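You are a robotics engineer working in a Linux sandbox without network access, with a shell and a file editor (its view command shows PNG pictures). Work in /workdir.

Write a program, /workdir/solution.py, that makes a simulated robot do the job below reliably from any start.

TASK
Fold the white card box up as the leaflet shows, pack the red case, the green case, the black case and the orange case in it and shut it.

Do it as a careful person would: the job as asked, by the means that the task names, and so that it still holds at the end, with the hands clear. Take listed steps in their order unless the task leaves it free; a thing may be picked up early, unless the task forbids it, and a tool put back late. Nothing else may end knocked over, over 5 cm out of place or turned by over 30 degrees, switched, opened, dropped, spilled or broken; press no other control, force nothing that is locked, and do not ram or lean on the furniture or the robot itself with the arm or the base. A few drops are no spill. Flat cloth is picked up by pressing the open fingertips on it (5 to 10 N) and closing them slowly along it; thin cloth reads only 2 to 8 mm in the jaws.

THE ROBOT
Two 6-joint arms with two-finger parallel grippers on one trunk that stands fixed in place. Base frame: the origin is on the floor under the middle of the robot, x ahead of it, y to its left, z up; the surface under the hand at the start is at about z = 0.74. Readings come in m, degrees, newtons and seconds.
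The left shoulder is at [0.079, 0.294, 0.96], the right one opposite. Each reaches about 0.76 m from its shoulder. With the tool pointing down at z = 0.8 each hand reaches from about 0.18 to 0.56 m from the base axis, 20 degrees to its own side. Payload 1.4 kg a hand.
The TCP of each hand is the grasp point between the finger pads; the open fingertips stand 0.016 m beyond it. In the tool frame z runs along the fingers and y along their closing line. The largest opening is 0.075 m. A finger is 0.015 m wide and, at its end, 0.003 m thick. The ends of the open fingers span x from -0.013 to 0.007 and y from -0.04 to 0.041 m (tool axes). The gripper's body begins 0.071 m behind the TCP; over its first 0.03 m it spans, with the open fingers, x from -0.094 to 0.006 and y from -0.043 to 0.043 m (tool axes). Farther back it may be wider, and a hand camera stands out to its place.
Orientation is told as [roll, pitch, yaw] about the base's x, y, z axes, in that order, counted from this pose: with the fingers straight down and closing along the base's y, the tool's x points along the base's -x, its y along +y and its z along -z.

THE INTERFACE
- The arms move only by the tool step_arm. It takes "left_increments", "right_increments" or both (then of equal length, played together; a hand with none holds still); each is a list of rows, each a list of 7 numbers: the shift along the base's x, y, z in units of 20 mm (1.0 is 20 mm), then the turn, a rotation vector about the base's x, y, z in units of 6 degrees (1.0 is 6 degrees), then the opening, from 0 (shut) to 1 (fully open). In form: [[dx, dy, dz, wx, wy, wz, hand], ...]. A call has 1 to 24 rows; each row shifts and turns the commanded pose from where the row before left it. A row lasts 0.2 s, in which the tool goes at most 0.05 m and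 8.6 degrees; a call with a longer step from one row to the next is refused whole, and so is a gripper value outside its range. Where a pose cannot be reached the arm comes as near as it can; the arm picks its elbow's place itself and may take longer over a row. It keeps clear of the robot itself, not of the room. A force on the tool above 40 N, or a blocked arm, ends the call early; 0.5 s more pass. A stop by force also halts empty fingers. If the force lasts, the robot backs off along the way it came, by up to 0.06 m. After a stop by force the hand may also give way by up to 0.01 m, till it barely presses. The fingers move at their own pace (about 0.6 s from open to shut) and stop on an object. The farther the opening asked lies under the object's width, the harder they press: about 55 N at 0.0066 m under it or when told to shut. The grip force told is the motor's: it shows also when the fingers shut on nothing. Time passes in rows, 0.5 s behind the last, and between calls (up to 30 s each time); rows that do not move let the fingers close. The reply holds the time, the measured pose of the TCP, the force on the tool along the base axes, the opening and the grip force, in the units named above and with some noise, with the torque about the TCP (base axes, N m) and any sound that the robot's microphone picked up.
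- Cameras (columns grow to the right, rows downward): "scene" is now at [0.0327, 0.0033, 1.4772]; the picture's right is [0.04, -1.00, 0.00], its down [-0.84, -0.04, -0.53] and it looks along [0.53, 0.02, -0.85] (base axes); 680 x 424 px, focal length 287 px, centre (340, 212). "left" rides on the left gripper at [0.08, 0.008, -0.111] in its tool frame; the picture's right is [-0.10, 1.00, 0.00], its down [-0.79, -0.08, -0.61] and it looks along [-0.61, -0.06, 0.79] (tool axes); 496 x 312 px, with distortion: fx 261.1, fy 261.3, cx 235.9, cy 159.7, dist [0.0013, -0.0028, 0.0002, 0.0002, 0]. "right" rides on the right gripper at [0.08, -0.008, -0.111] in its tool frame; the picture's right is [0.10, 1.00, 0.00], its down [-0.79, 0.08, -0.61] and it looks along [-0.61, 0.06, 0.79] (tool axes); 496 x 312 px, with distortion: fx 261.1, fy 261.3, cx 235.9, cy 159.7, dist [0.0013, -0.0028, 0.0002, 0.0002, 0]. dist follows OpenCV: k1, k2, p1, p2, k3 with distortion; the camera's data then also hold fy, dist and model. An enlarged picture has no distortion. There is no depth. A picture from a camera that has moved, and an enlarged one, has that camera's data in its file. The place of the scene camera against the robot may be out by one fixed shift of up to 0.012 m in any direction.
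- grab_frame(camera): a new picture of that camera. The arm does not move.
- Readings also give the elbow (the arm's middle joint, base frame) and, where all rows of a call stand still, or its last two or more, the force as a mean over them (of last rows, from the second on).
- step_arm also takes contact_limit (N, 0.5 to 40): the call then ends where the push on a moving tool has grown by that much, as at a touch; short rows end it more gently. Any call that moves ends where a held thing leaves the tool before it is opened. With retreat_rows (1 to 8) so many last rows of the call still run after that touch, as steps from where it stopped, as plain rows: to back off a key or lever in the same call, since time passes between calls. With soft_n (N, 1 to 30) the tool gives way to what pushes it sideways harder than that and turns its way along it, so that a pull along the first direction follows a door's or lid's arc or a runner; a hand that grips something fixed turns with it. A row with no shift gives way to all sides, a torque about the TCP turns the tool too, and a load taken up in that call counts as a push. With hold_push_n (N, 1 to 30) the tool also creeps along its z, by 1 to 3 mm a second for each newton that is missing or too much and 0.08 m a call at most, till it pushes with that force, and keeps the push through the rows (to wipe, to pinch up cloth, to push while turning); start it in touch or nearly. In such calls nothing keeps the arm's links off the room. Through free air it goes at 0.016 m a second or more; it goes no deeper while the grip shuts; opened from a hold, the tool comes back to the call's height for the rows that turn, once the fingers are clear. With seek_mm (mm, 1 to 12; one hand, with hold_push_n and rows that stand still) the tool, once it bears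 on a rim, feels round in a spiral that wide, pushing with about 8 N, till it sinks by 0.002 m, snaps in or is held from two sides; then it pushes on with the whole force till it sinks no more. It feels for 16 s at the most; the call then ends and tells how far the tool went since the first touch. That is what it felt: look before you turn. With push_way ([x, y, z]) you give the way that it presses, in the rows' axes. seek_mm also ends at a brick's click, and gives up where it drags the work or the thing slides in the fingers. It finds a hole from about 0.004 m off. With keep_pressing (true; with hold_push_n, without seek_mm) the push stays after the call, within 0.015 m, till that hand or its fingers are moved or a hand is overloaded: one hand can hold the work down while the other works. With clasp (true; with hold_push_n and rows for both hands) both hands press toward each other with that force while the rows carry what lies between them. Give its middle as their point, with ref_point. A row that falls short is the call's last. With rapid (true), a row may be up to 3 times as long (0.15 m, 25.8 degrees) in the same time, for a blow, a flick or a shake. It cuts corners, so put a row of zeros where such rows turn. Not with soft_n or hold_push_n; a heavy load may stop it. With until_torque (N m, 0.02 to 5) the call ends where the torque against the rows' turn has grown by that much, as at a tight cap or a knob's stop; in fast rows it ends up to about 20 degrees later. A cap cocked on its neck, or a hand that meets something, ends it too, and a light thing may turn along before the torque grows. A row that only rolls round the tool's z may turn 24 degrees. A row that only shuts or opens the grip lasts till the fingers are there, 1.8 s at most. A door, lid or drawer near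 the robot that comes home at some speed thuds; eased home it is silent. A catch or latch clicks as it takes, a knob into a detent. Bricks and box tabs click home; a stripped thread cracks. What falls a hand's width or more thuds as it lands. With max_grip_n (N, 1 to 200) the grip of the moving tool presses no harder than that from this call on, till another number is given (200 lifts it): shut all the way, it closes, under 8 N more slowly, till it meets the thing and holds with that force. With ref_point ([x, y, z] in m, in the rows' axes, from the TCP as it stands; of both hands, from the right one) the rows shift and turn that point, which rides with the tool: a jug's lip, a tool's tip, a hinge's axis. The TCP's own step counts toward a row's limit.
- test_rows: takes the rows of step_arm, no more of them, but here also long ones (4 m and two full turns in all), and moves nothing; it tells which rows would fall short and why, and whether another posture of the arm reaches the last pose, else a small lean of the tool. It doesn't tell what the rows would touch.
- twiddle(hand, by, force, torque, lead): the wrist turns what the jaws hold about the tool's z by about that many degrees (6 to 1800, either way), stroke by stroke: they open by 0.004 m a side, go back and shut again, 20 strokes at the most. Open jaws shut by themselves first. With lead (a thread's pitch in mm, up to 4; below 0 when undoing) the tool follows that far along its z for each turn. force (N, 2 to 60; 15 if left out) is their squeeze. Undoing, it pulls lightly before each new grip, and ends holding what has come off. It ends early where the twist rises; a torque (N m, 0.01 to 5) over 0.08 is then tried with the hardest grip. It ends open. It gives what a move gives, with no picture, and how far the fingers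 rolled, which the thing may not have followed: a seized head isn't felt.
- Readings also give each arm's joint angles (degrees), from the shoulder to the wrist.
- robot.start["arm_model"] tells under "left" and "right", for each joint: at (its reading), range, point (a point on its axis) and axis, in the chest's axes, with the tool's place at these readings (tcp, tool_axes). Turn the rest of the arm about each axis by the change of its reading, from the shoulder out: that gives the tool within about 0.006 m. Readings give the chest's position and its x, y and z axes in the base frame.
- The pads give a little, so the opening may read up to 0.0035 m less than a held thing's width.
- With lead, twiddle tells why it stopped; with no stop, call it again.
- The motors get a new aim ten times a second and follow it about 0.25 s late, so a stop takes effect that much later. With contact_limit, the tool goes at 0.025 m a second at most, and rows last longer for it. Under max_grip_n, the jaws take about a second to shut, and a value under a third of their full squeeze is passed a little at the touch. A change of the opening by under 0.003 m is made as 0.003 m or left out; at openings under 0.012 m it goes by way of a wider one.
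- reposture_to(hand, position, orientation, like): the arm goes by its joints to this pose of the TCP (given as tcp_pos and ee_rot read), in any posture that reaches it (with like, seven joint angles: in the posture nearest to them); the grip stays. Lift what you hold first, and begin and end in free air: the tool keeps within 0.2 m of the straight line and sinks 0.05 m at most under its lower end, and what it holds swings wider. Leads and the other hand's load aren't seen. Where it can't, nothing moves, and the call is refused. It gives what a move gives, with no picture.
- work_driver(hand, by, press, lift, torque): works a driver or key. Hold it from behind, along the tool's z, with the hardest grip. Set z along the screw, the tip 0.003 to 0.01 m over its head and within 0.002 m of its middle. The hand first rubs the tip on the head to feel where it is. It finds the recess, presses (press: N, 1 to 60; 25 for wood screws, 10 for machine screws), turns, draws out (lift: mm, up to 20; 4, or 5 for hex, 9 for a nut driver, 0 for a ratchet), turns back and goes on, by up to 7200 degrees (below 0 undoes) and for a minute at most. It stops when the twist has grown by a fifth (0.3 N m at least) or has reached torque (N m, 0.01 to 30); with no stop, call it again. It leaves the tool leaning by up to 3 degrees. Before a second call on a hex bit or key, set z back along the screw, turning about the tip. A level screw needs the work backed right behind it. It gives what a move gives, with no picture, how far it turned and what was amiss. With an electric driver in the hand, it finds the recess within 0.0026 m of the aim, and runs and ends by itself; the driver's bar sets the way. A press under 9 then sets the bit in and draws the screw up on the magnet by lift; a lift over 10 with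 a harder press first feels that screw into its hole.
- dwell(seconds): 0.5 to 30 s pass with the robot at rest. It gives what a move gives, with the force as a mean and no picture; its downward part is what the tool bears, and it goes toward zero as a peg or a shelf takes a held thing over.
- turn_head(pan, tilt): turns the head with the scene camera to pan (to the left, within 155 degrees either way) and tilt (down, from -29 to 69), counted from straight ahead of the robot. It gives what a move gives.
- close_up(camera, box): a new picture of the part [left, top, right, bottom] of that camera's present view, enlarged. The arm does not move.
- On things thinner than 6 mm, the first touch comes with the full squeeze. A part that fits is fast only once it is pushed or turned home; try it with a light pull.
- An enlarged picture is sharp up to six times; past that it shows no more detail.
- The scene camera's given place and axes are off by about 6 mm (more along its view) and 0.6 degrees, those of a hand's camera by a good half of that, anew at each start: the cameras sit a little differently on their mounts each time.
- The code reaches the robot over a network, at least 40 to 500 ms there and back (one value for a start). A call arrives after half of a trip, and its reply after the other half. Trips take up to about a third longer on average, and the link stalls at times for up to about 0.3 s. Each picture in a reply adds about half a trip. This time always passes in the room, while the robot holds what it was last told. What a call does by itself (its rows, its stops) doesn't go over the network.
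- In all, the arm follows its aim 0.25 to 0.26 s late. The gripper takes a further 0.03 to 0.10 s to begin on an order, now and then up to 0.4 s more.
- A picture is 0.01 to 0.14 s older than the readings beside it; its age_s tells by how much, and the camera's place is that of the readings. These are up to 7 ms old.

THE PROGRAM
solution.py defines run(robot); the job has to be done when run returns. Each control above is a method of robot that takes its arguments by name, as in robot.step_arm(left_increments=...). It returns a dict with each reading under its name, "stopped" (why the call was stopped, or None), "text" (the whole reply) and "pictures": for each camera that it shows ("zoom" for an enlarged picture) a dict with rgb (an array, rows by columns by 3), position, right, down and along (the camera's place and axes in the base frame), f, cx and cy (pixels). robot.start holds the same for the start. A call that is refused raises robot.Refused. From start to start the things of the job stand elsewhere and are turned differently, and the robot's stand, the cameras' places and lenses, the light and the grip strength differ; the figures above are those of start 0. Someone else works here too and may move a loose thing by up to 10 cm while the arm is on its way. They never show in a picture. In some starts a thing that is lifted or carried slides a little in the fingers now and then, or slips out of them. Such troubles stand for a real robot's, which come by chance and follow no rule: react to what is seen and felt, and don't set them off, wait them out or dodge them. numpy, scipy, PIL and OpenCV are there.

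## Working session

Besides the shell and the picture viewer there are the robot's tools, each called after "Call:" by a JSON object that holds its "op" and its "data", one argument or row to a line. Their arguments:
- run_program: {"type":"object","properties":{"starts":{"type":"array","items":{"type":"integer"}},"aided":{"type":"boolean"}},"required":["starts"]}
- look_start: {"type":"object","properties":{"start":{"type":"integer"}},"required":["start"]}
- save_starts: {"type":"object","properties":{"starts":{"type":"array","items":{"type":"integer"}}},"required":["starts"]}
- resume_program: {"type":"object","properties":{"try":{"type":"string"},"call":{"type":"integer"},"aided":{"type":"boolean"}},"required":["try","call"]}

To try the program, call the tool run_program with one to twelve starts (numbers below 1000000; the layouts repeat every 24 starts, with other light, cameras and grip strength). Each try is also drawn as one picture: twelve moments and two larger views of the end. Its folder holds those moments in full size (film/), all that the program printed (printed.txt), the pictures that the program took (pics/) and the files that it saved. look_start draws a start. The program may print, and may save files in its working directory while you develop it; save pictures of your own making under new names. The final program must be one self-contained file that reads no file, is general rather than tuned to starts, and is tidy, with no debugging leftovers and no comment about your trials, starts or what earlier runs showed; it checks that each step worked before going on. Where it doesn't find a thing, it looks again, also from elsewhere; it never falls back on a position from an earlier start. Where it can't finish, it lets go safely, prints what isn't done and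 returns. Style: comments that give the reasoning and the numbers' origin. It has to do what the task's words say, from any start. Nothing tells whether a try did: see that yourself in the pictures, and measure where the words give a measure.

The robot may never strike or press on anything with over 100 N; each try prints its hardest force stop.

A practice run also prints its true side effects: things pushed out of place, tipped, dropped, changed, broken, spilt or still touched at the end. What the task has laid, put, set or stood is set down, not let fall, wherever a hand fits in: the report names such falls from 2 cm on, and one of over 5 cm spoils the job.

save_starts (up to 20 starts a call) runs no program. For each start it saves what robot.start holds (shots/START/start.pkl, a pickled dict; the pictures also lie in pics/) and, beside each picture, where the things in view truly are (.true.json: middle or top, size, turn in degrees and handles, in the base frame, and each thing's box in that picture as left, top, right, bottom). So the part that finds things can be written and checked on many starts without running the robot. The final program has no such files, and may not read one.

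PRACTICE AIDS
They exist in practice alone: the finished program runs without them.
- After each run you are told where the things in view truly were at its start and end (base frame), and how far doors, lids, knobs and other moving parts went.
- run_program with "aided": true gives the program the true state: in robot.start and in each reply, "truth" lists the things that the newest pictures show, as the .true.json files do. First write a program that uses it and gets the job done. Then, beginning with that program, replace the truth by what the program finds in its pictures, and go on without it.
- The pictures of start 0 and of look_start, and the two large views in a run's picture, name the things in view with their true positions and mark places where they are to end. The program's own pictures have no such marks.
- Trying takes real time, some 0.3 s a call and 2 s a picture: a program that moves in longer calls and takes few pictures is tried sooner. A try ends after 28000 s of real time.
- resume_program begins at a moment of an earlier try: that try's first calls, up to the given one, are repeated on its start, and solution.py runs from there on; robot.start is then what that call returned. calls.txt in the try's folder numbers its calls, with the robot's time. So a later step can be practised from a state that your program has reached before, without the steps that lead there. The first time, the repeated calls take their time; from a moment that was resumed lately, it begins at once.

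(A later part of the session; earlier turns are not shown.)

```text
truly, at the start (base frame, m): white card box middle [0.456, -0.019, 0.741], turned -58.0 degrees; red case middle [0.42, 0.233, 0.749], turned -92.0 degrees; white card box inside top [0.458, -0.019, 0.743], turned -58.0 degrees; green case middle [0.505, 0.239, 0.749], turned 131.0 degrees; black case middle [0.48, -0.301, 0.749], turned -161.0 degrees; orange case middle [0.283, -0.281, 0.749], turned 86.0 degrees; white card box left front ear middle [0.327, 0.028, 0.741], turned to -0.0 degrees (shut 90.0, open 0.0); white card box left side middle [0.399, 0.073, 0.741], turned to 0.0 degrees (shut 90.0, open 0.0); white card box right front ear middle [0.44, -0.156, 0.741], turned to -0.0 degrees (shut 90.0, open 0.0); white card box inner wall middle [0.343, -0.089, 0.741], turned to 0.0 degrees (shut 90.0, open 0.0); slim brass core middle [0.34, -0.38, 0.751], turned -90.0 degrees; white card box wall top middle [0.364, -0.076, 0.741], turned to -0.0 degrees (shut 90.0, open 0.0); white card box left back ear middle [0.47, 0.116, 0.741], turned to 0.0 degrees (shut 90.0, open 0.0); white card box front wall middle [0.385, -0.063, 0.741], turned to -0.0 degrees (shut 90.0, open 0.0); white card box right side middle [0.513, -0.112, 0.741], turned to 0.0 degrees (shut 90.0, open 0.0); yellow mould half middle [0.43, -0.41, 0.748], turned -90.0 degrees
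truly, at the end (base frame, m): white card box middle [0.377, 0.015, 0.741], turned -1.0 degrees; red case middle [0.405, 0.042, 0.752], turned -91.0 degrees; white card box inside top [0.377, 0.016, 0.743], turned -1.0 degrees; green case middle [0.346, 0.043, 0.752], turned 89.0 degrees; slim brass core middle [0.34, -0.38, 0.751], turned -90.0 degrees; stout brass core middle [0.34, -0.44, 0.751], turned -90.0 degrees; yellow mould half middle [0.43, -0.41, 0.748], turned -90.0 degrees; pressure plate middle [0.325, -0.55, 0.744], turned -90.0 degrees; brass sprue bush middle [0.52, -0.41, 0.762], turned -90.0 degrees; mould clamp middle [0.46, -0.55, 0.776], turned -90.0 degrees; bush block middle [0.52, -0.41, 0.75], turned -90.0 degrees; thumb nut middle [0.34, -0.665, 0.747], turned -90.0 degrees; white card box left back ear middle [0.316, 0.074, 0.763], turned to 89.3 degrees (shut 90.0, open 0.0); white card box back wall middle [0.378, 0.077, 0.763], turned to 87.3 degrees (shut 90.0, open 0.0); pink mould half middle [0.43, -0.695, 0.748], turned -90.0 degrees; white card box wall top middle [0.375, -0.044, 0.784], turned to 93.6 degrees (shut 90.0, open 0.0)
truly, parts that move: white card box left front ear turns from 90 (shut) to 0 (open) degrees: -0 at the start, -0.1 to 142 on the way, 89.5 at the end; white card box left side turns from 90 (shut) to 0 (open) degrees: 0 at the start, 0 to 134.2 on the way, 89.7 at the end; white card box right front ear turns from 90 (shut) to 0 (open) degrees: -0 at the start, -0 to 141.8 on the way, 89.5 at the end; white card box inner wall turns from 90 (shut) to 0 (open) degrees: 0 at the start, 0 to 109.1 on the way, 85.5 at the end; white card box wall top turns from 90 (shut) to 0 (open) degrees: -0 at the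 start, -0 to 97.8 on the way, 93.6 at the end; white card box left back ear turns from 90 (shut) to 0 (open) degrees: 0 at the start, -0.1 to 172 on the way, 89.3 at the end; white card box front wall turns from 90 (shut) to 0 (open) degrees: -0 at the start, -0 to 90.6 on the way, 89.3 at the end; white card box right side turns from 90 (shut) to 0 (open) degrees: 0 at the start, 0 to 133.9 on the way, 89.7 at the end
The box is folded, packed and shut.

start 1016: the program ran to its end; ended at 1196 s after 793 calls; force stops 0; side effects: none; picture: runs/149_start1016/film.png
truly, at the start (base frame, m): white card box middle [0.383, 0.071, 0.741], turned -93.0 degrees; red case middle [0.432, 0.297, 0.749], turned 67.0 degrees; white card box inside top [0.384, 0.071, 0.743], turned -93.0 degrees; green case middle [0.444, 0.22, 0.749], turned 71.0 degrees; black case middle [0.492, -0.145, 0.749], turned 139.0 degrees; orange case middle [0.415, -0.168, 0.749], turned 15.0 degrees; white card box left side middle [0.388, 0.179, 0.741], turned to 0.0 degrees (shut 90.0, open 0.0); white card box left front ear middle [0.303, 0.184, 0.741], turned to -0.0 degrees (shut 90.0, open 0.0); white card box left back ear middle [0.47, 0.175, 0.741], turned to 0.0 degrees (shut 90.0, open 0.0); white card box front wall middle [0.299, 0.076, 0.741], turned to -0.0 degrees (shut 90.0, open 0.0); white card box right front ear middle [0.292, -0.032, 0.741], turned to -0.0 degrees (shut 90.0, open 0.0); white card box wall top middle [0.274, 0.077, 0.741], turned to -0.0 degrees (shut 90.0, open 0.0); white card box right side middle [0.377, -0.037, 0.741], turned to 0.0 degrees (shut 90.0, open 0.0); white card box inner wall middle [0.25, 0.078, 0.741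], turned to 0.0 degrees (shut 90.0, open 0.0); white card box back wall middle [0.466, 0.067, 0.741], turned to -0.0 degrees (shut 90.0, open 0.0); slim brass core middle [0.34, -0.28, 0.751], turned -90.0 degrees
truly, at the end (base frame, m): white card box middle [0.371, 0.005, 0.741], turned -2.0 degrees; red case middle [0.401, 0.031, 0.752], turned -2.0 degrees; white card box inside top [0.372, 0.006, 0.743], turned -2.0 degrees; green case middle [0.343, 0.035, 0.752], turned 87.0 degrees; black case middle [0.4, -0.015, 0.752], turned 178.0 degrees; stout brass core middle [0.34, -0.34, 0.751], turned -90.0 degrees; pressure plate middle [0.325, -0.45, 0.744], turned -90.0 degrees; slim brass core middle [0.34, -0.28, 0.751], turned -90.0 degrees; thumb nut middle [0.34, -0.565, 0.747], turned -90.0 degrees; yellow mould half middle [0.43, -0.31, 0.748], turned -90.0 degrees; mould clamp middle [0.46, -0.45, 0.776], turned -90.0 degrees; thumb nut middle [0.34, -0.63, 0.747], turned -90.0 degrees; brass sprue bush middle [0.52, -0.31, 0.762], turned -90.0 degrees; pink mould half middle [0.43, -0.595, 0.748], turned -90.0 degrees; bush block middle [0.52, -0.31, 0.75], turned -90.0 degrees; white card box left back ear middle [0.312, 0.066, 0.763], turned to 89.3 degrees (shut 90.0, open 0.0)
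truly, parts that move: white card box left side turns from 90 (shut) to 0 (open) degrees: 0 at the start, 0 to 131.8 on the way, 89.5 at the end; white card box left front ear turns from 90 (shut) to 0 (open) degrees: -0 at the start, -0 to 140.8 on the way, 89.5 at the end; white card box left back ear turns from 90 (shut) to 0 (open) degrees: 0 at the start, 0 to 172 on the way, 89.3 at the end; white card box front wall turns from 90 (shut) to 0 (open) degrees: -0 at the start, -0 to 90.6 on the way, 89.3 at the end; white card box right front ear turns from 90 (shut) to 0 (open) degrees: -0 at the start, -0.4 to 138 on the way, 89.5 at the end; white card box wall top turns from 90 (shut) to 0 (open) degrees: -0 at the start, -0 to 97.8 on the way, 93.6 at the end; white card box right side turns from 90 (shut) to 0 (open) degrees: 0 at the start, 0 to 134.3 on the way, 89.7 at the end; white card box inner wall turns from 90 (shut) to 0 (open) degrees: 0 at the start, 0 to 109.2 on the way, 85.6 at the end
Trying again: the orange case has been moved
The box is folded, packed and shut.

start 1017: the program ran to its end; ended at 1188 s after 775 calls; force stops 0; side effects: none; picture: runs/149_start1017/film.png
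truly, at the start (base frame, m): white card box middle [0.511, 0.047, 0.741], turned -67.0 degrees; red case middle [0.41, 0.266, 0.749], turned 153.0 degrees; white card box inside top [0.512, 0.048, 0.743], turned -67.0 degrees; green case middle [0.547, 0.305, 0.749], turned 119.0 degrees; black case middle [0.414, -0.133, 0.749], turned -78.0 degrees; orange case middle [0.642, -0.159, 0.749], turned -64.0 degrees; white card box left front ear middle [0.39, 0.112, 0.741], turned to -0.0 degrees (shut 90.0, open 0.0); white card box inner wall middle [0.389, -0.005, 0.741], turned to 0.0 degrees (shut 90.0, open 0.0); white card box left side middle [0.468, 0.146, 0.741], turned to 0.0 degrees (shut 90.0, open 0.0); white card box wall top middle [0.411, 0.004, 0.741], turned to -0.0 degrees (shut 90.0, open 0.0); white card box front wall middle [0.434, 0.014, 0.741], turned to -0.0 degrees (shut 90.0, open 0.0); white card box right front ear middle [0.475, -0.086, 0.741], turned to -0.0 degrees (shut 90.0, open 0.0); white card box left back ear middle [0.544, 0.179, 0.741], turned to 0.0 degrees (shut 90.0, open 0.0); slim brass core middle [0.44, -0.28, 0.751], turned -90.0 degrees; white card box right side middle [0.553, -0.052, 0.741], turned to 0.0 degrees (shut 90.0, open 0.0); white card box back wall middle [0.587, 0.08, 0.741], turned to -0.0 degrees (shut 90.0, open 0.0)
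truly, at the end (base frame, m): white card box middle [0.419, 0.018, 0.741], turned -1.0 degrees; red case middle [0.391, 0.048, 0.752], turned 88.0 degrees; white card box inside top [0.42, 0.02, 0.743], turned -1.0 degrees; green case middle [0.449, 0.048, 0.752], turned 89.0 degrees; orange case middle [0.449, 0.001, 0.752], turned 0.0 degrees; pressure plate middle [0.425, -0.45, 0.744], turned -90.0 degrees; stout brass core middle [0.44, -0.34, 0.751], turned -90.0 degrees; slim brass core middle [0.44, -0.28, 0.751], turned -90.0 degrees; thumb nut middle [0.44, -0.565, 0.747], turned -90.0 degrees; yellow mould half middle [0.53, -0.31, 0.748], turned -90.0 degrees; thumb nut middle [0.44, -0.63, 0.747], turned -90.0 degrees; mould clamp middle [0.56, -0.45, 0.776], turned -90.0 degrees; pink mould half middle [0.53, -0.595, 0.748], turned -90.0 degrees; white card box left back ear middle [0.358, 0.077, 0.763], turned to 89.3 degrees (shut 90.0, open 0.0); white card box back wall middle [0.421, 0.081, 0.763], turned to 87.3 degrees (shut 90.0, open 0.0); brass sprue bush middle [0.62, -0.31, 0.762], turned -90.0 degrees
truly, parts that move: white card box left front ear turns from 90 (shut) to 0 (open) degrees: -0 at the start, -0 to 137.7 on the way, 89.5 at the end; white card box inner wall turns from 90 (shut) to 0 (open) degrees: 0 at the start, 0 to 108.9 on the way, 85.3 at the end; white card box left side turns from 90 (shut) to 0 (open) degrees: 0 at the start, 0 to 131.6 on the way, 89.7 at the end; white card box wall top turns from 90 (shut) to 0 (open) degrees: -0 at the start, -0 to 97.5 on the way, 93.8 at the end; white card box front wall turns from 90 (shut) to 0 (open) degrees: -0 at the start, -0 to 91.5 on the way, 89.3 at the end; white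 card box right front ear turns from 90 (shut) to 0 (open) degrees: -0 at the start, -0.1 to 136.2 on the way, 89.5 at the end; white card box left back ear turns from 90 (shut) to 0 (open) degrees: 0 at the start, 0 to 172 on the way, 89.3 at the end; white card box right side turns from 90 (shut) to 0 (open) degrees: 0 at the start, 0 to 134.2 on the way, 89.8 at the end
Trying again: the red case has been moved
The box is folded, packed and shut.

start 1018: the program ran to its end; ended at 1143 s after 756 calls; force stops 0; side effects: none; picture: runs/149_start1018/film.png
truly, at the start (base frame, m): white card box middle [0.478, 0.107, 0.741], turned -90.0 degrees; red case middle [0.612, 0.307, 0.749], turned -174.0 degrees; white card box inside top [0.48, 0.107, 0.743], turned -90.0 degrees; green case middle [0.484, 0.32, 0.749], turned 71.0 degrees; black case middle [0.453, -0.168, 0.749], turned -104.0 degrees; orange case middle [0.638, -0.156, 0.749], turned -28.0 degrees; pressure plate middle [0.425, -0.45, 0.744], turned -90.0 degrees; stout brass core middle [0.44, -0.34, 0.751], turned -90.0 degrees; slim brass core middle [0.44, -0.28, 0.751], turned -90.0 degrees; thumb nut middle [0.44, -0.565, 0.747], turned -90.0 degrees; thumb nut middle [0.44, -0.63, 0.747], turned -90.0 degrees; yellow mould half middle [0.53, -0.31, 0.748], turned -90.0 degrees; mould clamp middle [0.56, -0.45, 0.776], turned -90.0 degrees; white card box left front ear middle [0.393, 0.215, 0.741], turned to -0.0 degrees (shut 90.0, open 0.0); pink mould half middle [0.53, -0.595, 0.748], turned -90.0 degrees; brass sprue bush middle [0.62, -0.31, 0.762], turned -90.0 degrees
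truly, at the end (base frame, m): white card box middle [0.424, 0.015, 0.741], turned -2.0 degrees; red case middle [0.451, 0.001, 0.752], turned 88.0 degrees; white card box inside top [0.424, 0.017, 0.743], turned -2.0 degrees; green case middle [0.393, 0.047, 0.752], turned 88.0 degrees; orange case middle [0.457, 0.045, 0.752], turned 84.0 degrees; pressure plate middle [0.425, -0.45, 0.744], turned -90.0 degrees; stout brass core middle [0.44, -0.34, 0.751], turned -90.0 degrees; slim brass core middle [0.44, -0.28, 0.751], turned -90.0 degrees; thumb nut middle [0.44, -0.565, 0.747], turned -90.0 degrees; yellow mould half middle [0.53, -0.31, 0.748], turned -90.0 degrees; thumb nut middle [0.44, -0.63, 0.747], turned -90.0 degrees; mould clamp middle [0.56, -0.45, 0.776], turned -90.0 degrees; pink mould half middle [0.53, -0.595, 0.748], turned -90.0 degrees; white card box left back ear middle [0.364, 0.075, 0.763], turned to 89.3 degrees (shut 90.0, open 0.0); brass sprue bush middle [0.62, -0.31, 0.762], turned -90.0 degrees; white card box back wall middle [0.426, 0.078, 0.763], turned to 87.3 degrees (shut 90.0, open 0.0)
truly, parts that move: white card box left front ear turns from 90 (shut) to 0 (open) degrees: -0 at the start, -0.3 to 138.3 on the way, 89.5 at the end; white card box left side turns from 90 (shut) to 0 (open) degrees: 0 at the start, 0 to 134.3 on the way, 89.6 at the end; white card box inner wall turns from 90 (shut) to 0 (open) degrees: 0 at the start, 0 to 108.8 on the way, 85.3 at the end; white card box front wall turns from 90 (shut) to 0 (open) degrees: -0 at the start, -0 to 90.8 on the way, 89.3 at the end; white card box wall top turns from 90 (shut) to 0 (open) degrees: -0 at the start, -0 to 97.9 on the way, 93.8 at the end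; white card box back wall turns from 90 (shut) to 0 (open) degrees: -0 at the start, -0.4 to 90.6 on the way, 87.3 at the end; white card box left back ear turns from 90 (shut) to 0 (open) degrees: 0 at the start, -0.3 to 172 on the way, 89.3 at the end; white card box right side turns from 90 (shut) to 0 (open) degrees: 0 at the start, 0 to 134.2 on the way, 89.7 at the end
The box is folded, packed and shut.

start 1019: the program ran to its end; ended at 1173 s after 774 calls; force stops 0; side effects: none; picture: runs/149_start1019/film.png
truly, at the start (base frame, m): white card box middle [0.408, -0.022, 0.741], turned -95.0 degrees; red case middle [0.374, 0.252, 0.749], turned 41.0 degrees; white card box inside top [0.41, -0.022, 0.743], turned -95.0 degrees; green case middle [0.328, 0.166, 0.749], turned -9.0 degrees; black case middle [0.371, -0.205, 0.749], turned 134.0 degrees; orange case middle [0.516, -0.233, 0.749], turned -113.0 degrees; white card box left front ear middle [0.332, 0.093, 0.741], turned to -0.0 degrees (shut 90.0, open 0.0); white card box right front ear middle [0.315, -0.123, 0.741], turned to -0.0 degrees (shut 90.0, open 0.0); white card box right side middle [0.4, -0.13, 0.741], turned to 0.0 degrees (shut 90.0, open 0.0); white card box left side middle [0.417, 0.086, 0.741], turned to 0.0 degrees (shut 90.0, open 0.0); white card box wall top middle [0.3, -0.013, 0.741], turned to -0.0 degrees (shut 90.0, open 0.0); white card box front wall middle [0.325, -0.015, 0.741], turned to -0.0 degrees (shut 90.0, open 0.0); white card box inner wall middle [0.276, -0.011, 0.741], turned to 0.0 degrees (shut 90.0, open 0.0); slim brass core middle [0.34, -0.33, 0.751], turned -90.0 degrees; white card box right back ear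 middle [0.482, -0.136, 0.741], turned to 0.0 degrees (shut 90.0, open 0.0); yellow mould half middle [0.43, -0.36, 0.748], turned -90.0 degrees
truly, at the end (base frame, m): white card box middle [0.381, 0.015, 0.741], turned -6.0 degrees; red case middle [0.351, 0.046, 0.752], turned -5.0 degrees; white card box inside top [0.381, 0.016, 0.743], turned -6.0 degrees; green case middle [0.412, 0.039, 0.752], turned -5.0 degrees; stout brass core middle [0.34, -0.39, 0.751], turned -90.0 degrees; slim brass core middle [0.34, -0.33, 0.751], turned -90.0 degrees; pressure plate middle [0.325, -0.5, 0.744], turned -90.0 degrees; yellow mould half middle [0.43, -0.36, 0.748], turned -90.0 degrees; mould clamp middle [0.46, -0.5, 0.776], turned -90.0 degrees; thumb nut middle [0.34, -0.615, 0.747], turned -90.0 degrees; brass sprue bush middle [0.52, -0.36, 0.762], turned -90.0 degrees; bush block middle [0.52, -0.36, 0.75], turned -90.0 degrees; thumb nut middle [0.34, -0.68, 0.747], turned -90.0 degrees; pink mould half middle [0.43, -0.645, 0.748], turned -90.0 degrees; white card box left back ear middle [0.325, 0.079, 0.763], turned to 89.3 degrees (shut 90.0, open 0.0); white card box back wall middle [0.387, 0.077, 0.763], turned to 87.3 degrees (shut 90.0, open 0.0)
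truly, parts that move: white card box left front ear turns from 90 (shut) to 0 (open) degrees: -0 at the start, -1.2 to 143.5 on the way, 89.5 at the end; white card box right front ear turns from 90 (shut) to 0 (open) degrees: -0 at the start, -0 to 136.8 on the way, 89.5 at the end; white card box right side turns from 90 (shut) to 0 (open) degrees: 0 at the start, 0 to 130.9 on the way, 89.7 at the end; white card box left side turns from 90 (shut) to 0 (open) degrees: 0 at the start, 0 to 134.8 on the way, 89.7 at the end; white card box wall top turns from 90 (shut) to 0 (open) degrees: -0 at the start, -0 to 97.9 on the way, 92.9 at the end; white card box front wall turns from 90 (shut) to 0 (open) degrees: -0 at the start, -0 to 90.7 on the way, 89.3 at the end; white card box inner wall turns from 90 (shut) to 0 (open) degrees: 0 at the start, 0 to 109.7 on the way, 86.3 at the end; white card box right back ear turns from 90 (shut) to 0 (open) degrees: 0 at the start, 0 to 172 on the way, 89.3 at the end
Trying again: the green case has been moved
Trying again: the finger slipped off the left wing
The box is folded, packed and shut.

start 1020: the program ran to its end; ended at 1240 s after 788 calls; force stops 0; side effects: none; picture: runs/149_start1020/film.png
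truly, at the start (base frame, m): white card box middle [0.396, 0.11, 0.741], turned -106.0 degrees; red case middle [0.34, 0.422, 0.749], turned 156.0 degrees; white card box inside top [0.398, 0.11, 0.743], turned -106.0 degrees; green case middle [0.551, 0.263, 0.749], turned -169.0 degrees; black case middle [0.567, -0.113, 0.749], turned 18.0 degrees; orange case middle [0.271, -0.05, 0.749], turned -61.0 degrees; white card box right front ear middle [0.284, 0.03, 0.741], turned to -0.0 degrees (shut 90.0, open 0.0); white card box left front ear middle [0.344, 0.238, 0.741], turned to -0.0 degrees (shut 90.0, open 0.0); white card box right side middle [0.366, 0.007, 0.741], turned to 0.0 degrees (shut 90.0, open 0.0); white card box inner wall middle [0.269, 0.147, 0.741], turned to 0.0 degrees (shut 90.0, open 0.0); white card box wall top middle [0.292, 0.141, 0.741], turned to -0.0 degrees (shut 90.0, open 0.0); white card box front wall middle [0.316, 0.134, 0.741], turned to -0.0 degrees (shut 90.0, open 0.0); white card box left side middle [0.426, 0.214, 0.741], turned to 0.0 degrees (shut 90.0, open 0.0); white card box right back ear middle [0.445, -0.016, 0.741], turned to 0.0 degrees (shut 90.0, open 0.0); slim brass core middle [0.34, -0.23, 0.751], turned -90.0 degrees; white card box left back ear middle [0.506, 0.191, 0.741], turned to 0.0 degrees (shut 90.0, open 0.0)
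truly, at the end (base frame, m): white card box middle [0.378, 0.013, 0.741], turned -2.0 degrees; red case middle [0.35, 0.044, 0.752], turned 88.0 degrees; white card box inside top [0.378, 0.014, 0.743], turned -2.0 degrees; green case middle [0.408, 0.043, 0.752], turned 179.0 degrees; black case middle [0.348, -0.005, 0.752], turned 88.0 degrees; orange case middle [0.408, -0.006, 0.752], turned -91.0 degrees; pressure plate middle [0.325, -0.4, 0.744], turned -90.0 degrees; stout brass core middle [0.34, -0.29, 0.751], turned -90.0 degrees; thumb nut middle [0.34, -0.515, 0.747], turned -90.0 degrees; slim brass core middle [0.34, -0.23, 0.751], turned -90.0 degrees; mould clamp middle [0.46, -0.4, 0.776], turned -90.0 degrees; thumb nut middle [0.34, -0.58, 0.747], turned -90.0 degrees; yellow mould half middle [0.43, -0.26, 0.748], turned -90.0 degrees; pink mould half middle [0.43, -0.545, 0.748], turned -90.0 degrees; brass sprue bush middle [0.52, -0.26, 0.762], turned -90.0 degrees; bush block middle [0.52, -0.26, 0.75], turned -90.0 degrees
truly, parts that move: white card box right front ear turns from 90 (shut) to 0 (open) degrees: -0 at the start, -0.5 to 147.6 on the way, 89.5 at the end; white card box left front ear turns from 90 (shut) to 0 (open) degrees: -0 at the start, -0.4 to 144 on the way, 89.5 at the end; white card box right side turns from 90 (shut) to 0 (open) degrees: 0 at the start, 0 to 134.4 on the way, 89.6 at the end; white card box inner wall turns from 90 (shut) to 0 (open) degrees: 0 at the start, 0 to 109.1 on the way, 85.8 at the end; white card box wall top turns from 90 (shut) to 0 (open) degrees: -0 at the start, -0 to 97.7 on the way, 93.2 at the end; white card box front wall turns from 90 (shut) to 0 (open) degrees: -0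 at the start, -0 to 91 on the way, 89.3 at the end; white card box left side turns from 90 (shut) to 0 (open) degrees: 0 at the start, 0 to 134.3 on the way, 89.6 at the end; white card box right back ear turns from 90 (shut) to 0 (open) degrees: 0 at the start, -0.5 to 172 on the way, 89.4 at the end
The box is folded, packed and shut.

start 1021: the program ran to its end; ended at 1383 s after 759 calls; force stops 0; side effects: none; picture: runs/149_start1021/film.png
truly, at the start (base frame, m): white card box middle [0.343, -0.139, 0.741], turned -124.0 degrees; red case middle [0.527, 0.135, 0.749], turned 175.0 degrees; white card box inside top [0.345, -0.14, 0.743], turned -124.0 degrees; green case middle [0.552, -0.001, 0.749], turned 69.0 degrees; black case middle [0.275, -0.356, 0.749], turned 38.0 degrees; orange case middle [0.372, -0.361, 0.749], turned 104.0 degrees; white card box right back ear middle [0.351, -0.275, 0.741], turned to 0.0 degrees (shut 90.0, open 0.0); white card box right lid wing middle [0.424, -0.312, 0.741], turned to 0.0 degrees (shut 90.0, open 0.0); white card box right side middle [0.283, -0.229, 0.741], turned to 0.0 degrees (shut 90.0, open 0.0); slim brass core middle [0.29, -0.43, 0.751], turned -90.0 degrees; white card box back wall middle [0.412, -0.186, 0.741], turned to -0.0 degrees (shut 90.0, open 0.0); yellow mould half middle [0.38, -0.46, 0.748], turned -90.0 degrees; white card box lid middle [0.477, -0.23, 0.741], turned to -0.0 degrees (shut 90.0, open 0.0); brass sprue bush middle [0.47, -0.46, 0.762], turned -90.0 degrees; stout brass core middle [0.29, -0.49, 0.751], turned -90.0 degrees; white card box right front ear middle [0.212, -0.181, 0.741], turned to -0.0 degrees (shut 90.0, open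 0.0)
truly, at the end (base frame, m): white card box middle [0.371, 0.017, 0.741], turned -2.0 degrees; red case middle [0.404, 0.042, 0.752], turned 178.0 degrees; white card box inside top [0.371, 0.019, 0.743], turned -2.0 degrees; green case middle [0.345, 0.044, 0.752], turned 88.0 degrees; slim brass core middle [0.29, -0.43, 0.751], turned -90.0 degrees; stout brass core middle [0.29, -0.49, 0.751], turned -90.0 degrees; yellow mould half middle [0.38, -0.46, 0.748], turned -90.0 degrees; brass sprue bush middle [0.47, -0.46, 0.762], turned -90.0 degrees; pressure plate middle [0.275, -0.6, 0.744], turned -90.0 degrees; bush block middle [0.47, -0.46, 0.75], turned -90.0 degrees; mould clamp middle [0.41, -0.6, 0.776], turned -90.0 degrees; white card box left back ear middle [0.311, 0.078, 0.763], turned to 89.3 degrees (shut 90.0, open 0.0); white card box back wall middle [0.373, 0.08, 0.763], turned to 87.3 degrees (shut 90.0, open 0.0); white card box right back ear middle [0.435, 0.074, 0.763], turned to 89.3 degrees (shut 90.0, open 0.0); white card box left lid wing middle [0.291, 0.025, 0.766], turned to 96.2 degrees (shut 90.0, open 0.0); white card box left side middle [0.285, 0.02, 0.763], turned to 89.8 degrees (shut 90.0, open 0.0)
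truly, parts that move: white card box right back ear turns from 90 (shut) to 0 (open) degrees: 0 at the start, -0.2 to 172 on the way, 89.3 at the end; white card box right lid wing turns from 90 (shut) to 0 (open) degrees: 0 at the start, 0 to 172 on the way, 94 at the end; white card box right side turns from 90 (shut) to 0 (open) degrees: 0 at the start, 0 to 134.2 on the way, 89.7 at the end; white card box back wall turns from 90 (shut) to 0 (open) degrees: -0 at the start, -0.5 to 90.6 on the way, 87.3 at the end; white card box lid turns from 90 (shut) to 0 (open) degrees: -0 at the start, -0 to 95.9 on the way, 95.8 at the end; white card box right front ear turns from 90 (shut) to 0 (open) degrees: -0 at the start, -0.2 to 144.4 on the way, 89.5 at the end; white card box left front ear turns from 90 (shut) to 0 (open) degrees: -0 at the start, -0 to 147.6 on the way, 89.5 at the end; white card box left side turns from 90 (shut) to 0 (open) degrees: 0 at the start, 0 to 130.8 on the way, 89.8 at the end
The box is folded, packed and shut.

start 1022: the program ran to its end; ended at 1159 s after 749 calls; force stops 0; side effects: none; picture: runs/149_start1022/film.png
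truly, at the start (base frame, m): white card box middle [0.404, 0.157, 0.741], turned 114.0 degrees; red case middle [0.339, 0.374, 0.749], turned 70.0 degrees; white card box inside top [0.403, 0.156, 0.743], turned 114.0 degrees; green case middle [0.487, 0.369, 0.749], turned 7.0 degrees; black case middle [0.381, -0.07, 0.749], turned -28.0 degrees; orange case middle [0.301, -0.119, 0.749], turned -68.0 degrees; white card box left lid wing middle [0.295, 0.0, 0.741], turned to 0.0 degrees (shut 90.0, open 0.0); white card box left back ear middle [0.374, 0.024, 0.741], turned to 0.0 degrees (shut 90.0, open 0.0); white card box lid middle [0.257, 0.09, 0.741], turned to -0.0 degrees (shut 90.0, open 0.0); white card box lid flap middle [0.19, 0.06, 0.741], turned to 0.0 degrees (shut 90.0, open 0.0); white card box right side middle [0.36, 0.255, 0.741], turned to 0.0 degrees (shut 90.0, open 0.0); white card box right back ear middle [0.285, 0.221, 0.741], turned to 0.0 degrees (shut 90.0, open 0.0); white card box right front ear middle [0.438, 0.29, 0.741], turned to -0.0 degrees (shut 90.0, open 0.0); white card box back wall middle [0.329, 0.122, 0.741], turned to -0.0 degrees (shut 90.0, open 0.0); white card box left side middle [0.449, 0.058, 0.741], turned to 0.0 degrees (shut 90.0, open 0.0); white card box right lid wing middle [0.215, 0.178, 0.741], turned to 0.0 degrees (shut 90.0, open 0.0)
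truly, at the end (base frame, m): white card box middle [0.361, 0.025, 0.741], turned -1.0 degrees; red case middle [0.333, 0.056, 0.752], turned -2.0 degrees; white card box inside top [0.362, 0.027, 0.743], turned -1.0 degrees; green case middle [0.392, 0.057, 0.752], turned -1.0 degrees; stout brass core middle [0.29, -0.34, 0.751], turned -90.0 degrees; pressure plate middle [0.275, -0.45, 0.744], turned -90.0 degrees; slim brass core middle [0.29, -0.28, 0.751], turned -90.0 degrees; yellow mould half middle [0.38, -0.31, 0.748], turned -90.0 degrees; mould clamp middle [0.41, -0.45, 0.776], turned -90.0 degrees; thumb nut middle [0.29, -0.565, 0.747], turned -90.0 degrees; brass sprue bush middle [0.47, -0.31, 0.762], turned -90.0 degrees; bush block middle [0.47, -0.31, 0.75], turned -90.0 degrees; pink mould half middle [0.38, -0.595, 0.748], turned -90.0 degrees; thumb nut middle [0.29, -0.63, 0.747], turned -90.0 degrees; white card box left back ear middle [0.301, 0.085, 0.763], turned to 89.4 degrees (shut 90.0, open 0.0); white card box back wall middle [0.363, 0.088, 0.763], turned to 87.3 degrees (shut 90.0, open 0.0)
truly, parts that move: white card box left lid wing turns from 90 (shut) to 0 (open) degrees: 0 at the start, 0 to 172 on the way, 88.9 at the end; white card box left back ear turns from 90 (shut) to 0 (open) degrees: 0 at the start, 0 to 167.2 on the way, 89.4 at the end; white card box lid turns from 90 (shut) to 0 (open) degrees: -0 at the start, -0 to 96 on the way, 96 at the end; white card box lid flap turns from 90 (shut) to 0 (open) degrees: 0 at the start, 0 to 107.2 on the way, 83.4 at the end; white card box right side turns from 90 (shut) to 0 (open) degrees: 0 at the start, 0 to 133.9 on the way, 89.6 at the end; white card box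 right back ear turns from 90 (shut) to 0 (open) degrees: 0 at the start, 0 to 172 on the way, 89.4 at the end; white card box right front ear turns from 90 (shut) to 0 (open) degrees: -0 at the start, -0.1 to 156.8 on the way, 89.5 at the end; white card box back wall turns from 90 (shut) to 0 (open) degrees: -0 at the start, -0.6 to 90.6 on the way, 87.3 at the end
Trying again: the finger slipped off the left wing
The box is folded, packed and shut.

start 1023: the program ran to its end; ended at 1202 s after 773 calls; force stops 0; side effects: none; picture: runs/149_start1023/film.png
truly, at the start (base frame, m): white card box middle [0.45, 0.127, 0.741], turned -101.0 degrees; red case middle [0.357, 0.331, 0.749], turned -26.0 degrees; white card box inside top [0.452, 0.127, 0.743], turned -101.0 degrees; green case middle [0.627, 0.314, 0.749], turned 124.0 degrees; black case middle [0.319, -0.034, 0.749], turned 34.0 degrees; orange case middle [0.668, -0.112, 0.749], turned -118.0 degrees; white card box right front ear middle [0.346, 0.037, 0.741], turned to -0.0 degrees (shut 90.0, open 0.0); white card box left front ear middle [0.387, 0.249, 0.741], turned to -0.0 degrees (shut 90.0, open 0.0); white card box right side middle [0.43, 0.021, 0.741], turned to 0.0 degrees (shut 90.0, open 0.0); white card box inner wall middle [0.32, 0.152, 0.741], turned to 0.0 degrees (shut 90.0, open 0.0); white card box wall top middle [0.344, 0.147, 0.741], turned to -0.0 degrees (shut 90.0, open 0.0); white card box front wall middle [0.368, 0.143, 0.741], turned to -0.0 degrees (shut 90.0, open 0.0); white card box left side middle [0.47, 0.233, 0.741], turned to 0.0 degrees (shut 90.0, open 0.0); slim brass core middle [0.39, -0.23, 0.751], turned -90.0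 degrees; white card box right back ear middle [0.511, 0.005, 0.741], turned to 0.0 degrees (shut 90.0, open 0.0); white card box left back ear middle [0.551, 0.217, 0.741], turned to 0.0 degrees (shut 90.0, open 0.0)
truly, at the end (base frame, m): white card box middle [0.423, 0.016, 0.741], turned -1.0 degrees; red case middle [0.394, 0.047, 0.752], turned -92.0 degrees; white card box inside top [0.423, 0.018, 0.743], turned -1.0 degrees; green case middle [0.453, -0.002, 0.752], turned 89.0 degrees; black case middle [0.455, 0.046, 0.752], turned 90.0 degrees; orange case middle [0.393, -0.005, 0.752], turned 0.0 degrees; pressure plate middle [0.375, -0.4, 0.744], turned -90.0 degrees; stout brass core middle [0.39, -0.29, 0.751], turned -90.0 degrees; thumb nut middle [0.39, -0.515, 0.747], turned -90.0 degrees; slim brass core middle [0.39, -0.23, 0.751], turned -90.0 degrees; thumb nut middle [0.39, -0.58, 0.747], turned -90.0 degrees; mould clamp middle [0.51, -0.4, 0.776], turned -90.0 degrees; yellow mould half middle [0.48, -0.26, 0.748], turned -90.0 degrees; pink mould half middle [0.48, -0.545, 0.748], turned -90.0 degrees; brass sprue bush middle [0.57, -0.26, 0.762], turned -90.0 degrees; bush block middle [0.57, -0.26, 0.75], turned -90.0 degrees
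truly, parts that move: white card box right front ear turns from 90 (shut) to 0 (open) degrees: -0 at the start, -0 to 139.6 on the way, 89.5 at the end; white card box left front ear turns from 90 (shut) to 0 (open) degrees: -0 at the start, -0.5 to 141.6 on the way, 89.5 at the end; white card box right side turns from 90 (shut) to 0 (open) degrees: 0 at the start, 0 to 133.3 on the way, 89.7 at the end; white card box inner wall turns from 90 (shut) to 0 (open) degrees: 0 at the start, 0 to 109.1 on the way, 85.6 at the end; white card box wall top turns from 90 (shut) to 0 (open) degrees: -0 at the start, -0 to 97.7 on the way, 93.6 at the end; white card box front wall turns from 90 (shut) to 0 (open) degrees: -0 at the start, -0 to 90.8 on the way, 89.3 at the end; white card box left side turns from 90 (shut) to 0 (open) degrees: 0 at the start, 0 to 134.4 on the way, 89.6 at the end; white card box right back ear turns from 90 (shut) to 0 (open) degrees: 0 at the start, 0 to 172 on the way, 89.3 at the end
The box is folded, packed and shut.
```

```bash
cd /workdir && cp solution.py final_149.py && ls runs | grep '^149' && ls runs/149_start1012 runs/149_start1012/pics runs/149_start1012/film && cat mont.py && cat runs/149_start1012/printed.txt
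```

```text
149_start1012
149_start1013
149_start1014
149_start1015
149_start1016
149_start1017
149_start1018
149_start1019
149_start1020
149_start1021
149_start1022
149_start1023
runs/149_start1012:
calls.txt
film
film.png
pics
printed.txt
solution.py

runs/149_start1012/film:
00_0s.png
01_62s.png
02_134s.png
03_208s.png
04_360s.png
05_507s.png
06_628s.png
07_789s.png
08_1062s.png
09_1184s.png
10_1311s.png
11_1400s.png

runs/149_start1012/pics:
000_left.json
000_left.png
000_right.json
000_right.png
000_scene.json
000_scene.png
002_scene.json
002_scene.png
005_scene.json
005_scene.png
006_zoom.json
006_zoom.png
007_scene.json
007_scene.png
008_zoom.json
008_zoom.png
009_zoom.json
009_zoom.png
014_left.json
014_left.png
015_zoom.json
015_zoom.png
019_left.json
019_left.png
025_left.json
025_left.png
029_left.json
029_left.png
030_zoom.json
030_zoom.png
034_left.json
034_left.png
035_zoom.json
035_zoom.png
041_right.json
041_right.png
043_zoom.json
043_zoom.png
047_right.json
047_right.png
050_right.json
050_right.png
052_zoom.json
052_zoom.png
057_right.json
057_right.png
061_right.json
061_right.png
062_zoom.json
062_zoom.png
066_right.json
066_right.png
069_right.json
069_right.png
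074_zoom.json
074_zoom.png
075_scene.json
075_scene.png
078_scene.json
078_scene.png
079_zoom.json
079_zoom.png
080_zoom.json
080_zoom.png
081_zoom.json
081_zoom.png
082_zoom.json
082_zoom.png
083_zoom.json
083_zoom.png
091_left.json
091_left.png
093_left.json
093_left.png
095_left.json
095_left.png
104_left.json
104_left.png
111_scene.json
111_scene.png
112_zoom.json
112_zoom.png
113_zoom.json
113_zoom.png
118_zoom.json
118_zoom.png
178_scene.json
178_scene.png
179_zoom.json
179_zoom.png
184_zoom.json
184_zoom.png
215_scene.json
215_scene.png
216_zoom.json
216_zoom.png
222_left.json
222_left.png
224_left.json
224_left.png
226_left.json
226_left.png
232_left.json
232_left.png
239_scene.json
239_scene.png
240_zoom.json
240_zoom.png
241_zoom.json
241_zoom.png
247_zoom.json
247_zoom.png
255_scene.json
255_scene.png
256_zoom.json
256_zoom.png
263_zoom.json
263_zoom.png
322_scene.json
322_scene.png
323_zoom.json
323_zoom.png
329_zoom.json
329_zoom.png
339_scene.json
339_scene.png
340_zoom.json
340_zoom.png
344_zoom.json
344_zoom.png
354_scene.json
354_scene.png
355_zoom.json
355_zoom.png
359_zoom.json
359_zoom.png
370_scene.json
370_scene.png
371_zoom.json
371_zoom.png
378_zoom.json
378_zoom.png
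389_scene.json
389_scene.png
390_zoom.json
390_zoom.png
395_zoom.json
395_zoom.png
405_scene.json
405_scene.png
406_zoom.json
406_zoom.png
413_zoom.json
413_zoom.png
448_scene.json
448_scene.png
449_zoom.json
449_zoom.png
454_zoom.json
454_zoom.png
498_scene.json
498_scene.png
499_zoom.json
499_zoom.png
503_zoom.json
503_zoom.png
552_scene.json
552_scene.png
553_zoom.json
553_zoom.png
560_zoom.json
560_zoom.png
609_scene.json
609_scene.png
610_zoom.json
610_zoom.png
614_zoom.json
614_zoom.png
658_scene.json
658_scene.png
659_zoom.json
659_zoom.png
664_left.json
664_left.png
669_left.json
669_left.png
671_left.json
671_left.png
675_left.json
675_left.png
681_scene.json
681_scene.png
682_zoom.json
682_zoom.png
687_left.json
687_left.png
689_left.json
689_left.png
691_left.json
691_left.png
696_left.json
696_left.png
703_scene.json
703_scene.png
704_zoom.json
704_zoom.png
709_right.json
709_right.png
712_right.json
712_right.png
714_right.json
714_right.png
718_right.json
718_right.png
725_scene.json
725_scene.png
726_zoom.json
726_zoom.png
727_zoom.json
727_zoom.png
732_right.json
732_right.png
734_right.json
734_right.png
736_right.json
736_right.png
743_right.json
743_right.png
750_scene.json
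750_scene.png
751_zoom.json
751_zoom.png
752_zoom.json
752_zoom.png
758_zoom.json
758_zoom.png
788_scene.json
788_scene.png
789_zoom.json
789_zoom.png
import sys
from PIL import Image, ImageDraw
def mont(files,out,cols=2,w=680):
    ims=[Image.open(f).convert('RGB') for f in files]
    h=int(w*424/680)
    rows=(len(ims)+cols-1)//cols
    im=Image.new('RGB',(w*cols,h*rows))
    for i,a in enumerate(ims):
        a=a.resize((w,h),Image.LANCZOS); ImageDraw.Draw(a).text((3,3),files[i].split('/')[-1],fill=(255,255,0))
        im.paste(a,((i%cols)*w,(i//cols)*h))
    im.save(out)
if __name__=='__main__':
    mont(sys.argv[3:],'/workdir/pics/m.png',int(sys.argv[1]),int(sys.argv[2]))
The box is folded, packed and shut.
```

```bash
cd /workdir && F=""; for s in $(seq 1012 1023); do F="$F $(ls runs/149_start$s/pics/*_zoom.png | sort -t/ -k4 -n | tail -1)"; done; echo $F; python3 mont.py 4 480 $F; cp pics/m.png pics/m149_end.png
```

```text
runs/149_start1012/pics/789_zoom.png runs/149_start1013/pics/822_zoom.png runs/149_start1014/pics/807_zoom.png runs/149_start1015/pics/787_zoom.png runs/149_start1016/pics/841_zoom.png runs/149_start1017/pics/823_zoom.png runs/149_start1018/pics/802_zoom.png runs/149_start1019/pics/822_zoom.png runs/149_start1020/pics/835_zoom.png runs/149_start1021/pics/811_zoom.png runs/149_start1022/pics/796_zoom.png runs/149_start1023/pics/817_zoom.png
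```

View /workdir/pics/m149_end.png

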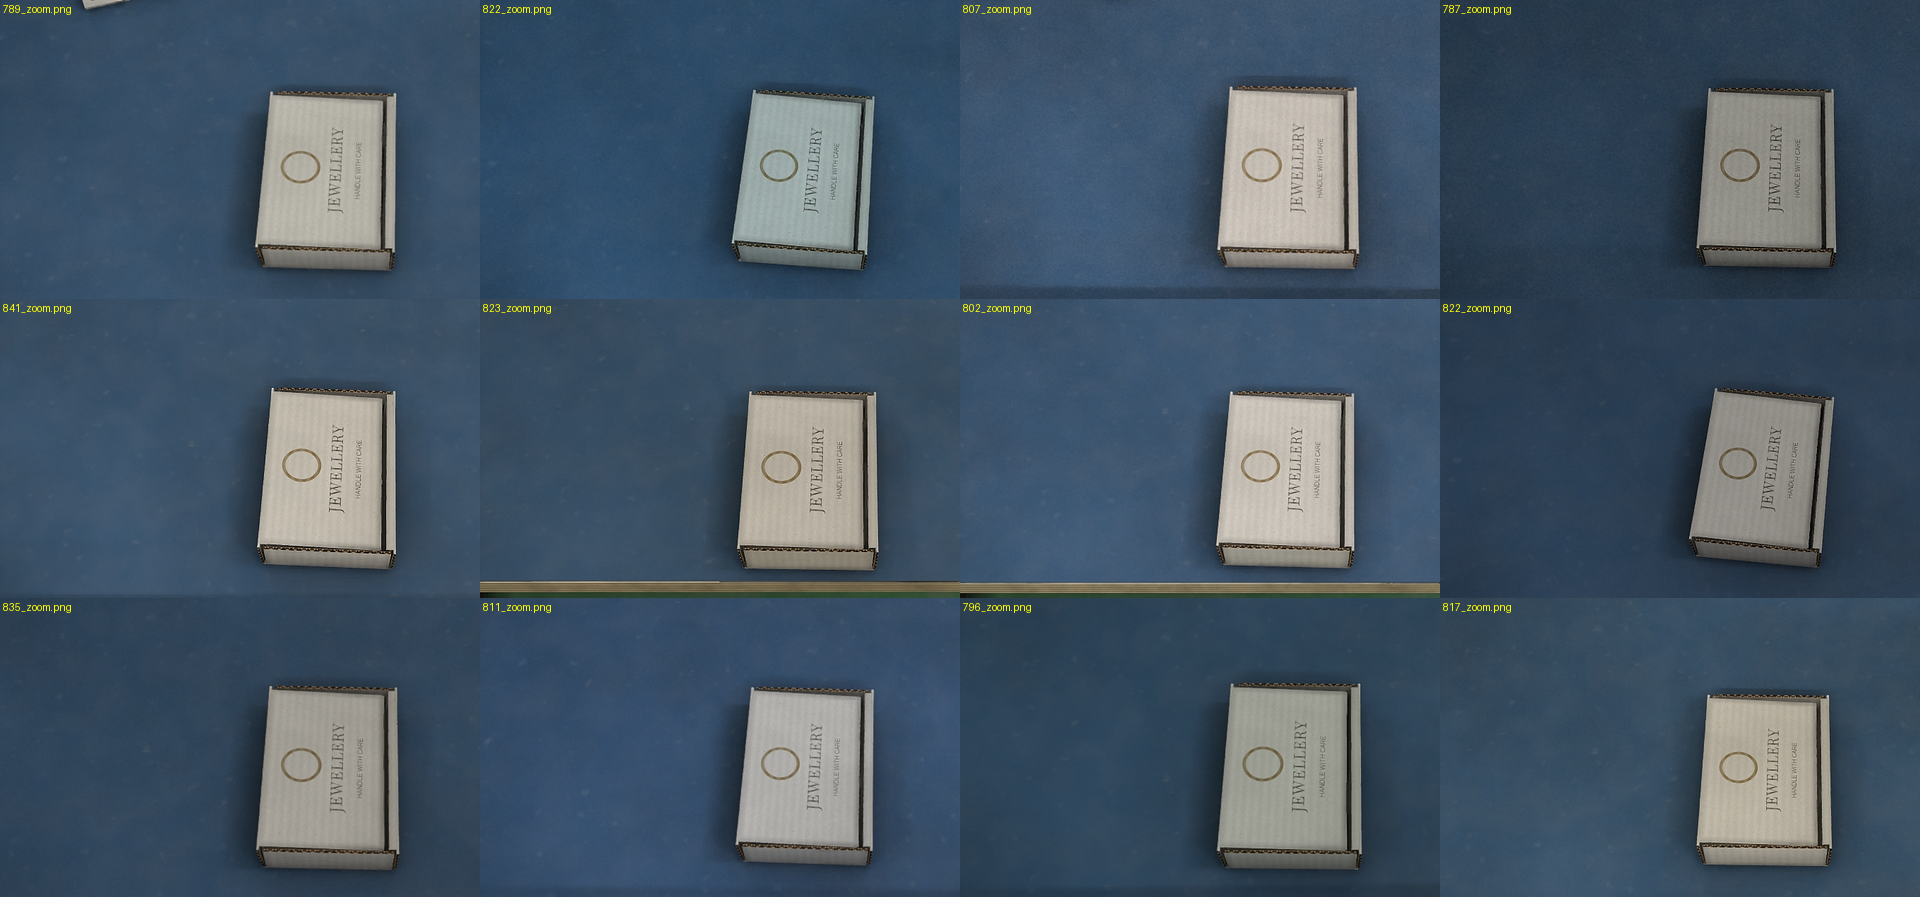

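```bash
cd /workdir && F=""; for s in $(seq 1012 1023); do F="$F $(ls runs/149_start$s/pics/*_zoom.png | sort -t/ -k4 -n | tail -3 | head -1)"; done; echo $F; python3 mont.py 4 480 $F; cp pics/m.png pics/m149_packed.png
```

```text
runs/149_start1012/pics/752_zoom.png runs/149_start1013/pics/782_zoom.png runs/149_start1014/pics/769_zoom.png runs/149_start1015/pics/750_zoom.png runs/149_start1016/pics/801_zoom.png runs/149_start1017/pics/785_zoom.png runs/149_start1018/pics/765_zoom.png runs/149_start1019/pics/783_zoom.png runs/149_start1020/pics/796_zoom.png runs/149_start1021/pics/775_zoom.png runs/149_start1022/pics/762_zoom.png runs/149_start1023/pics/780_zoom.png
```

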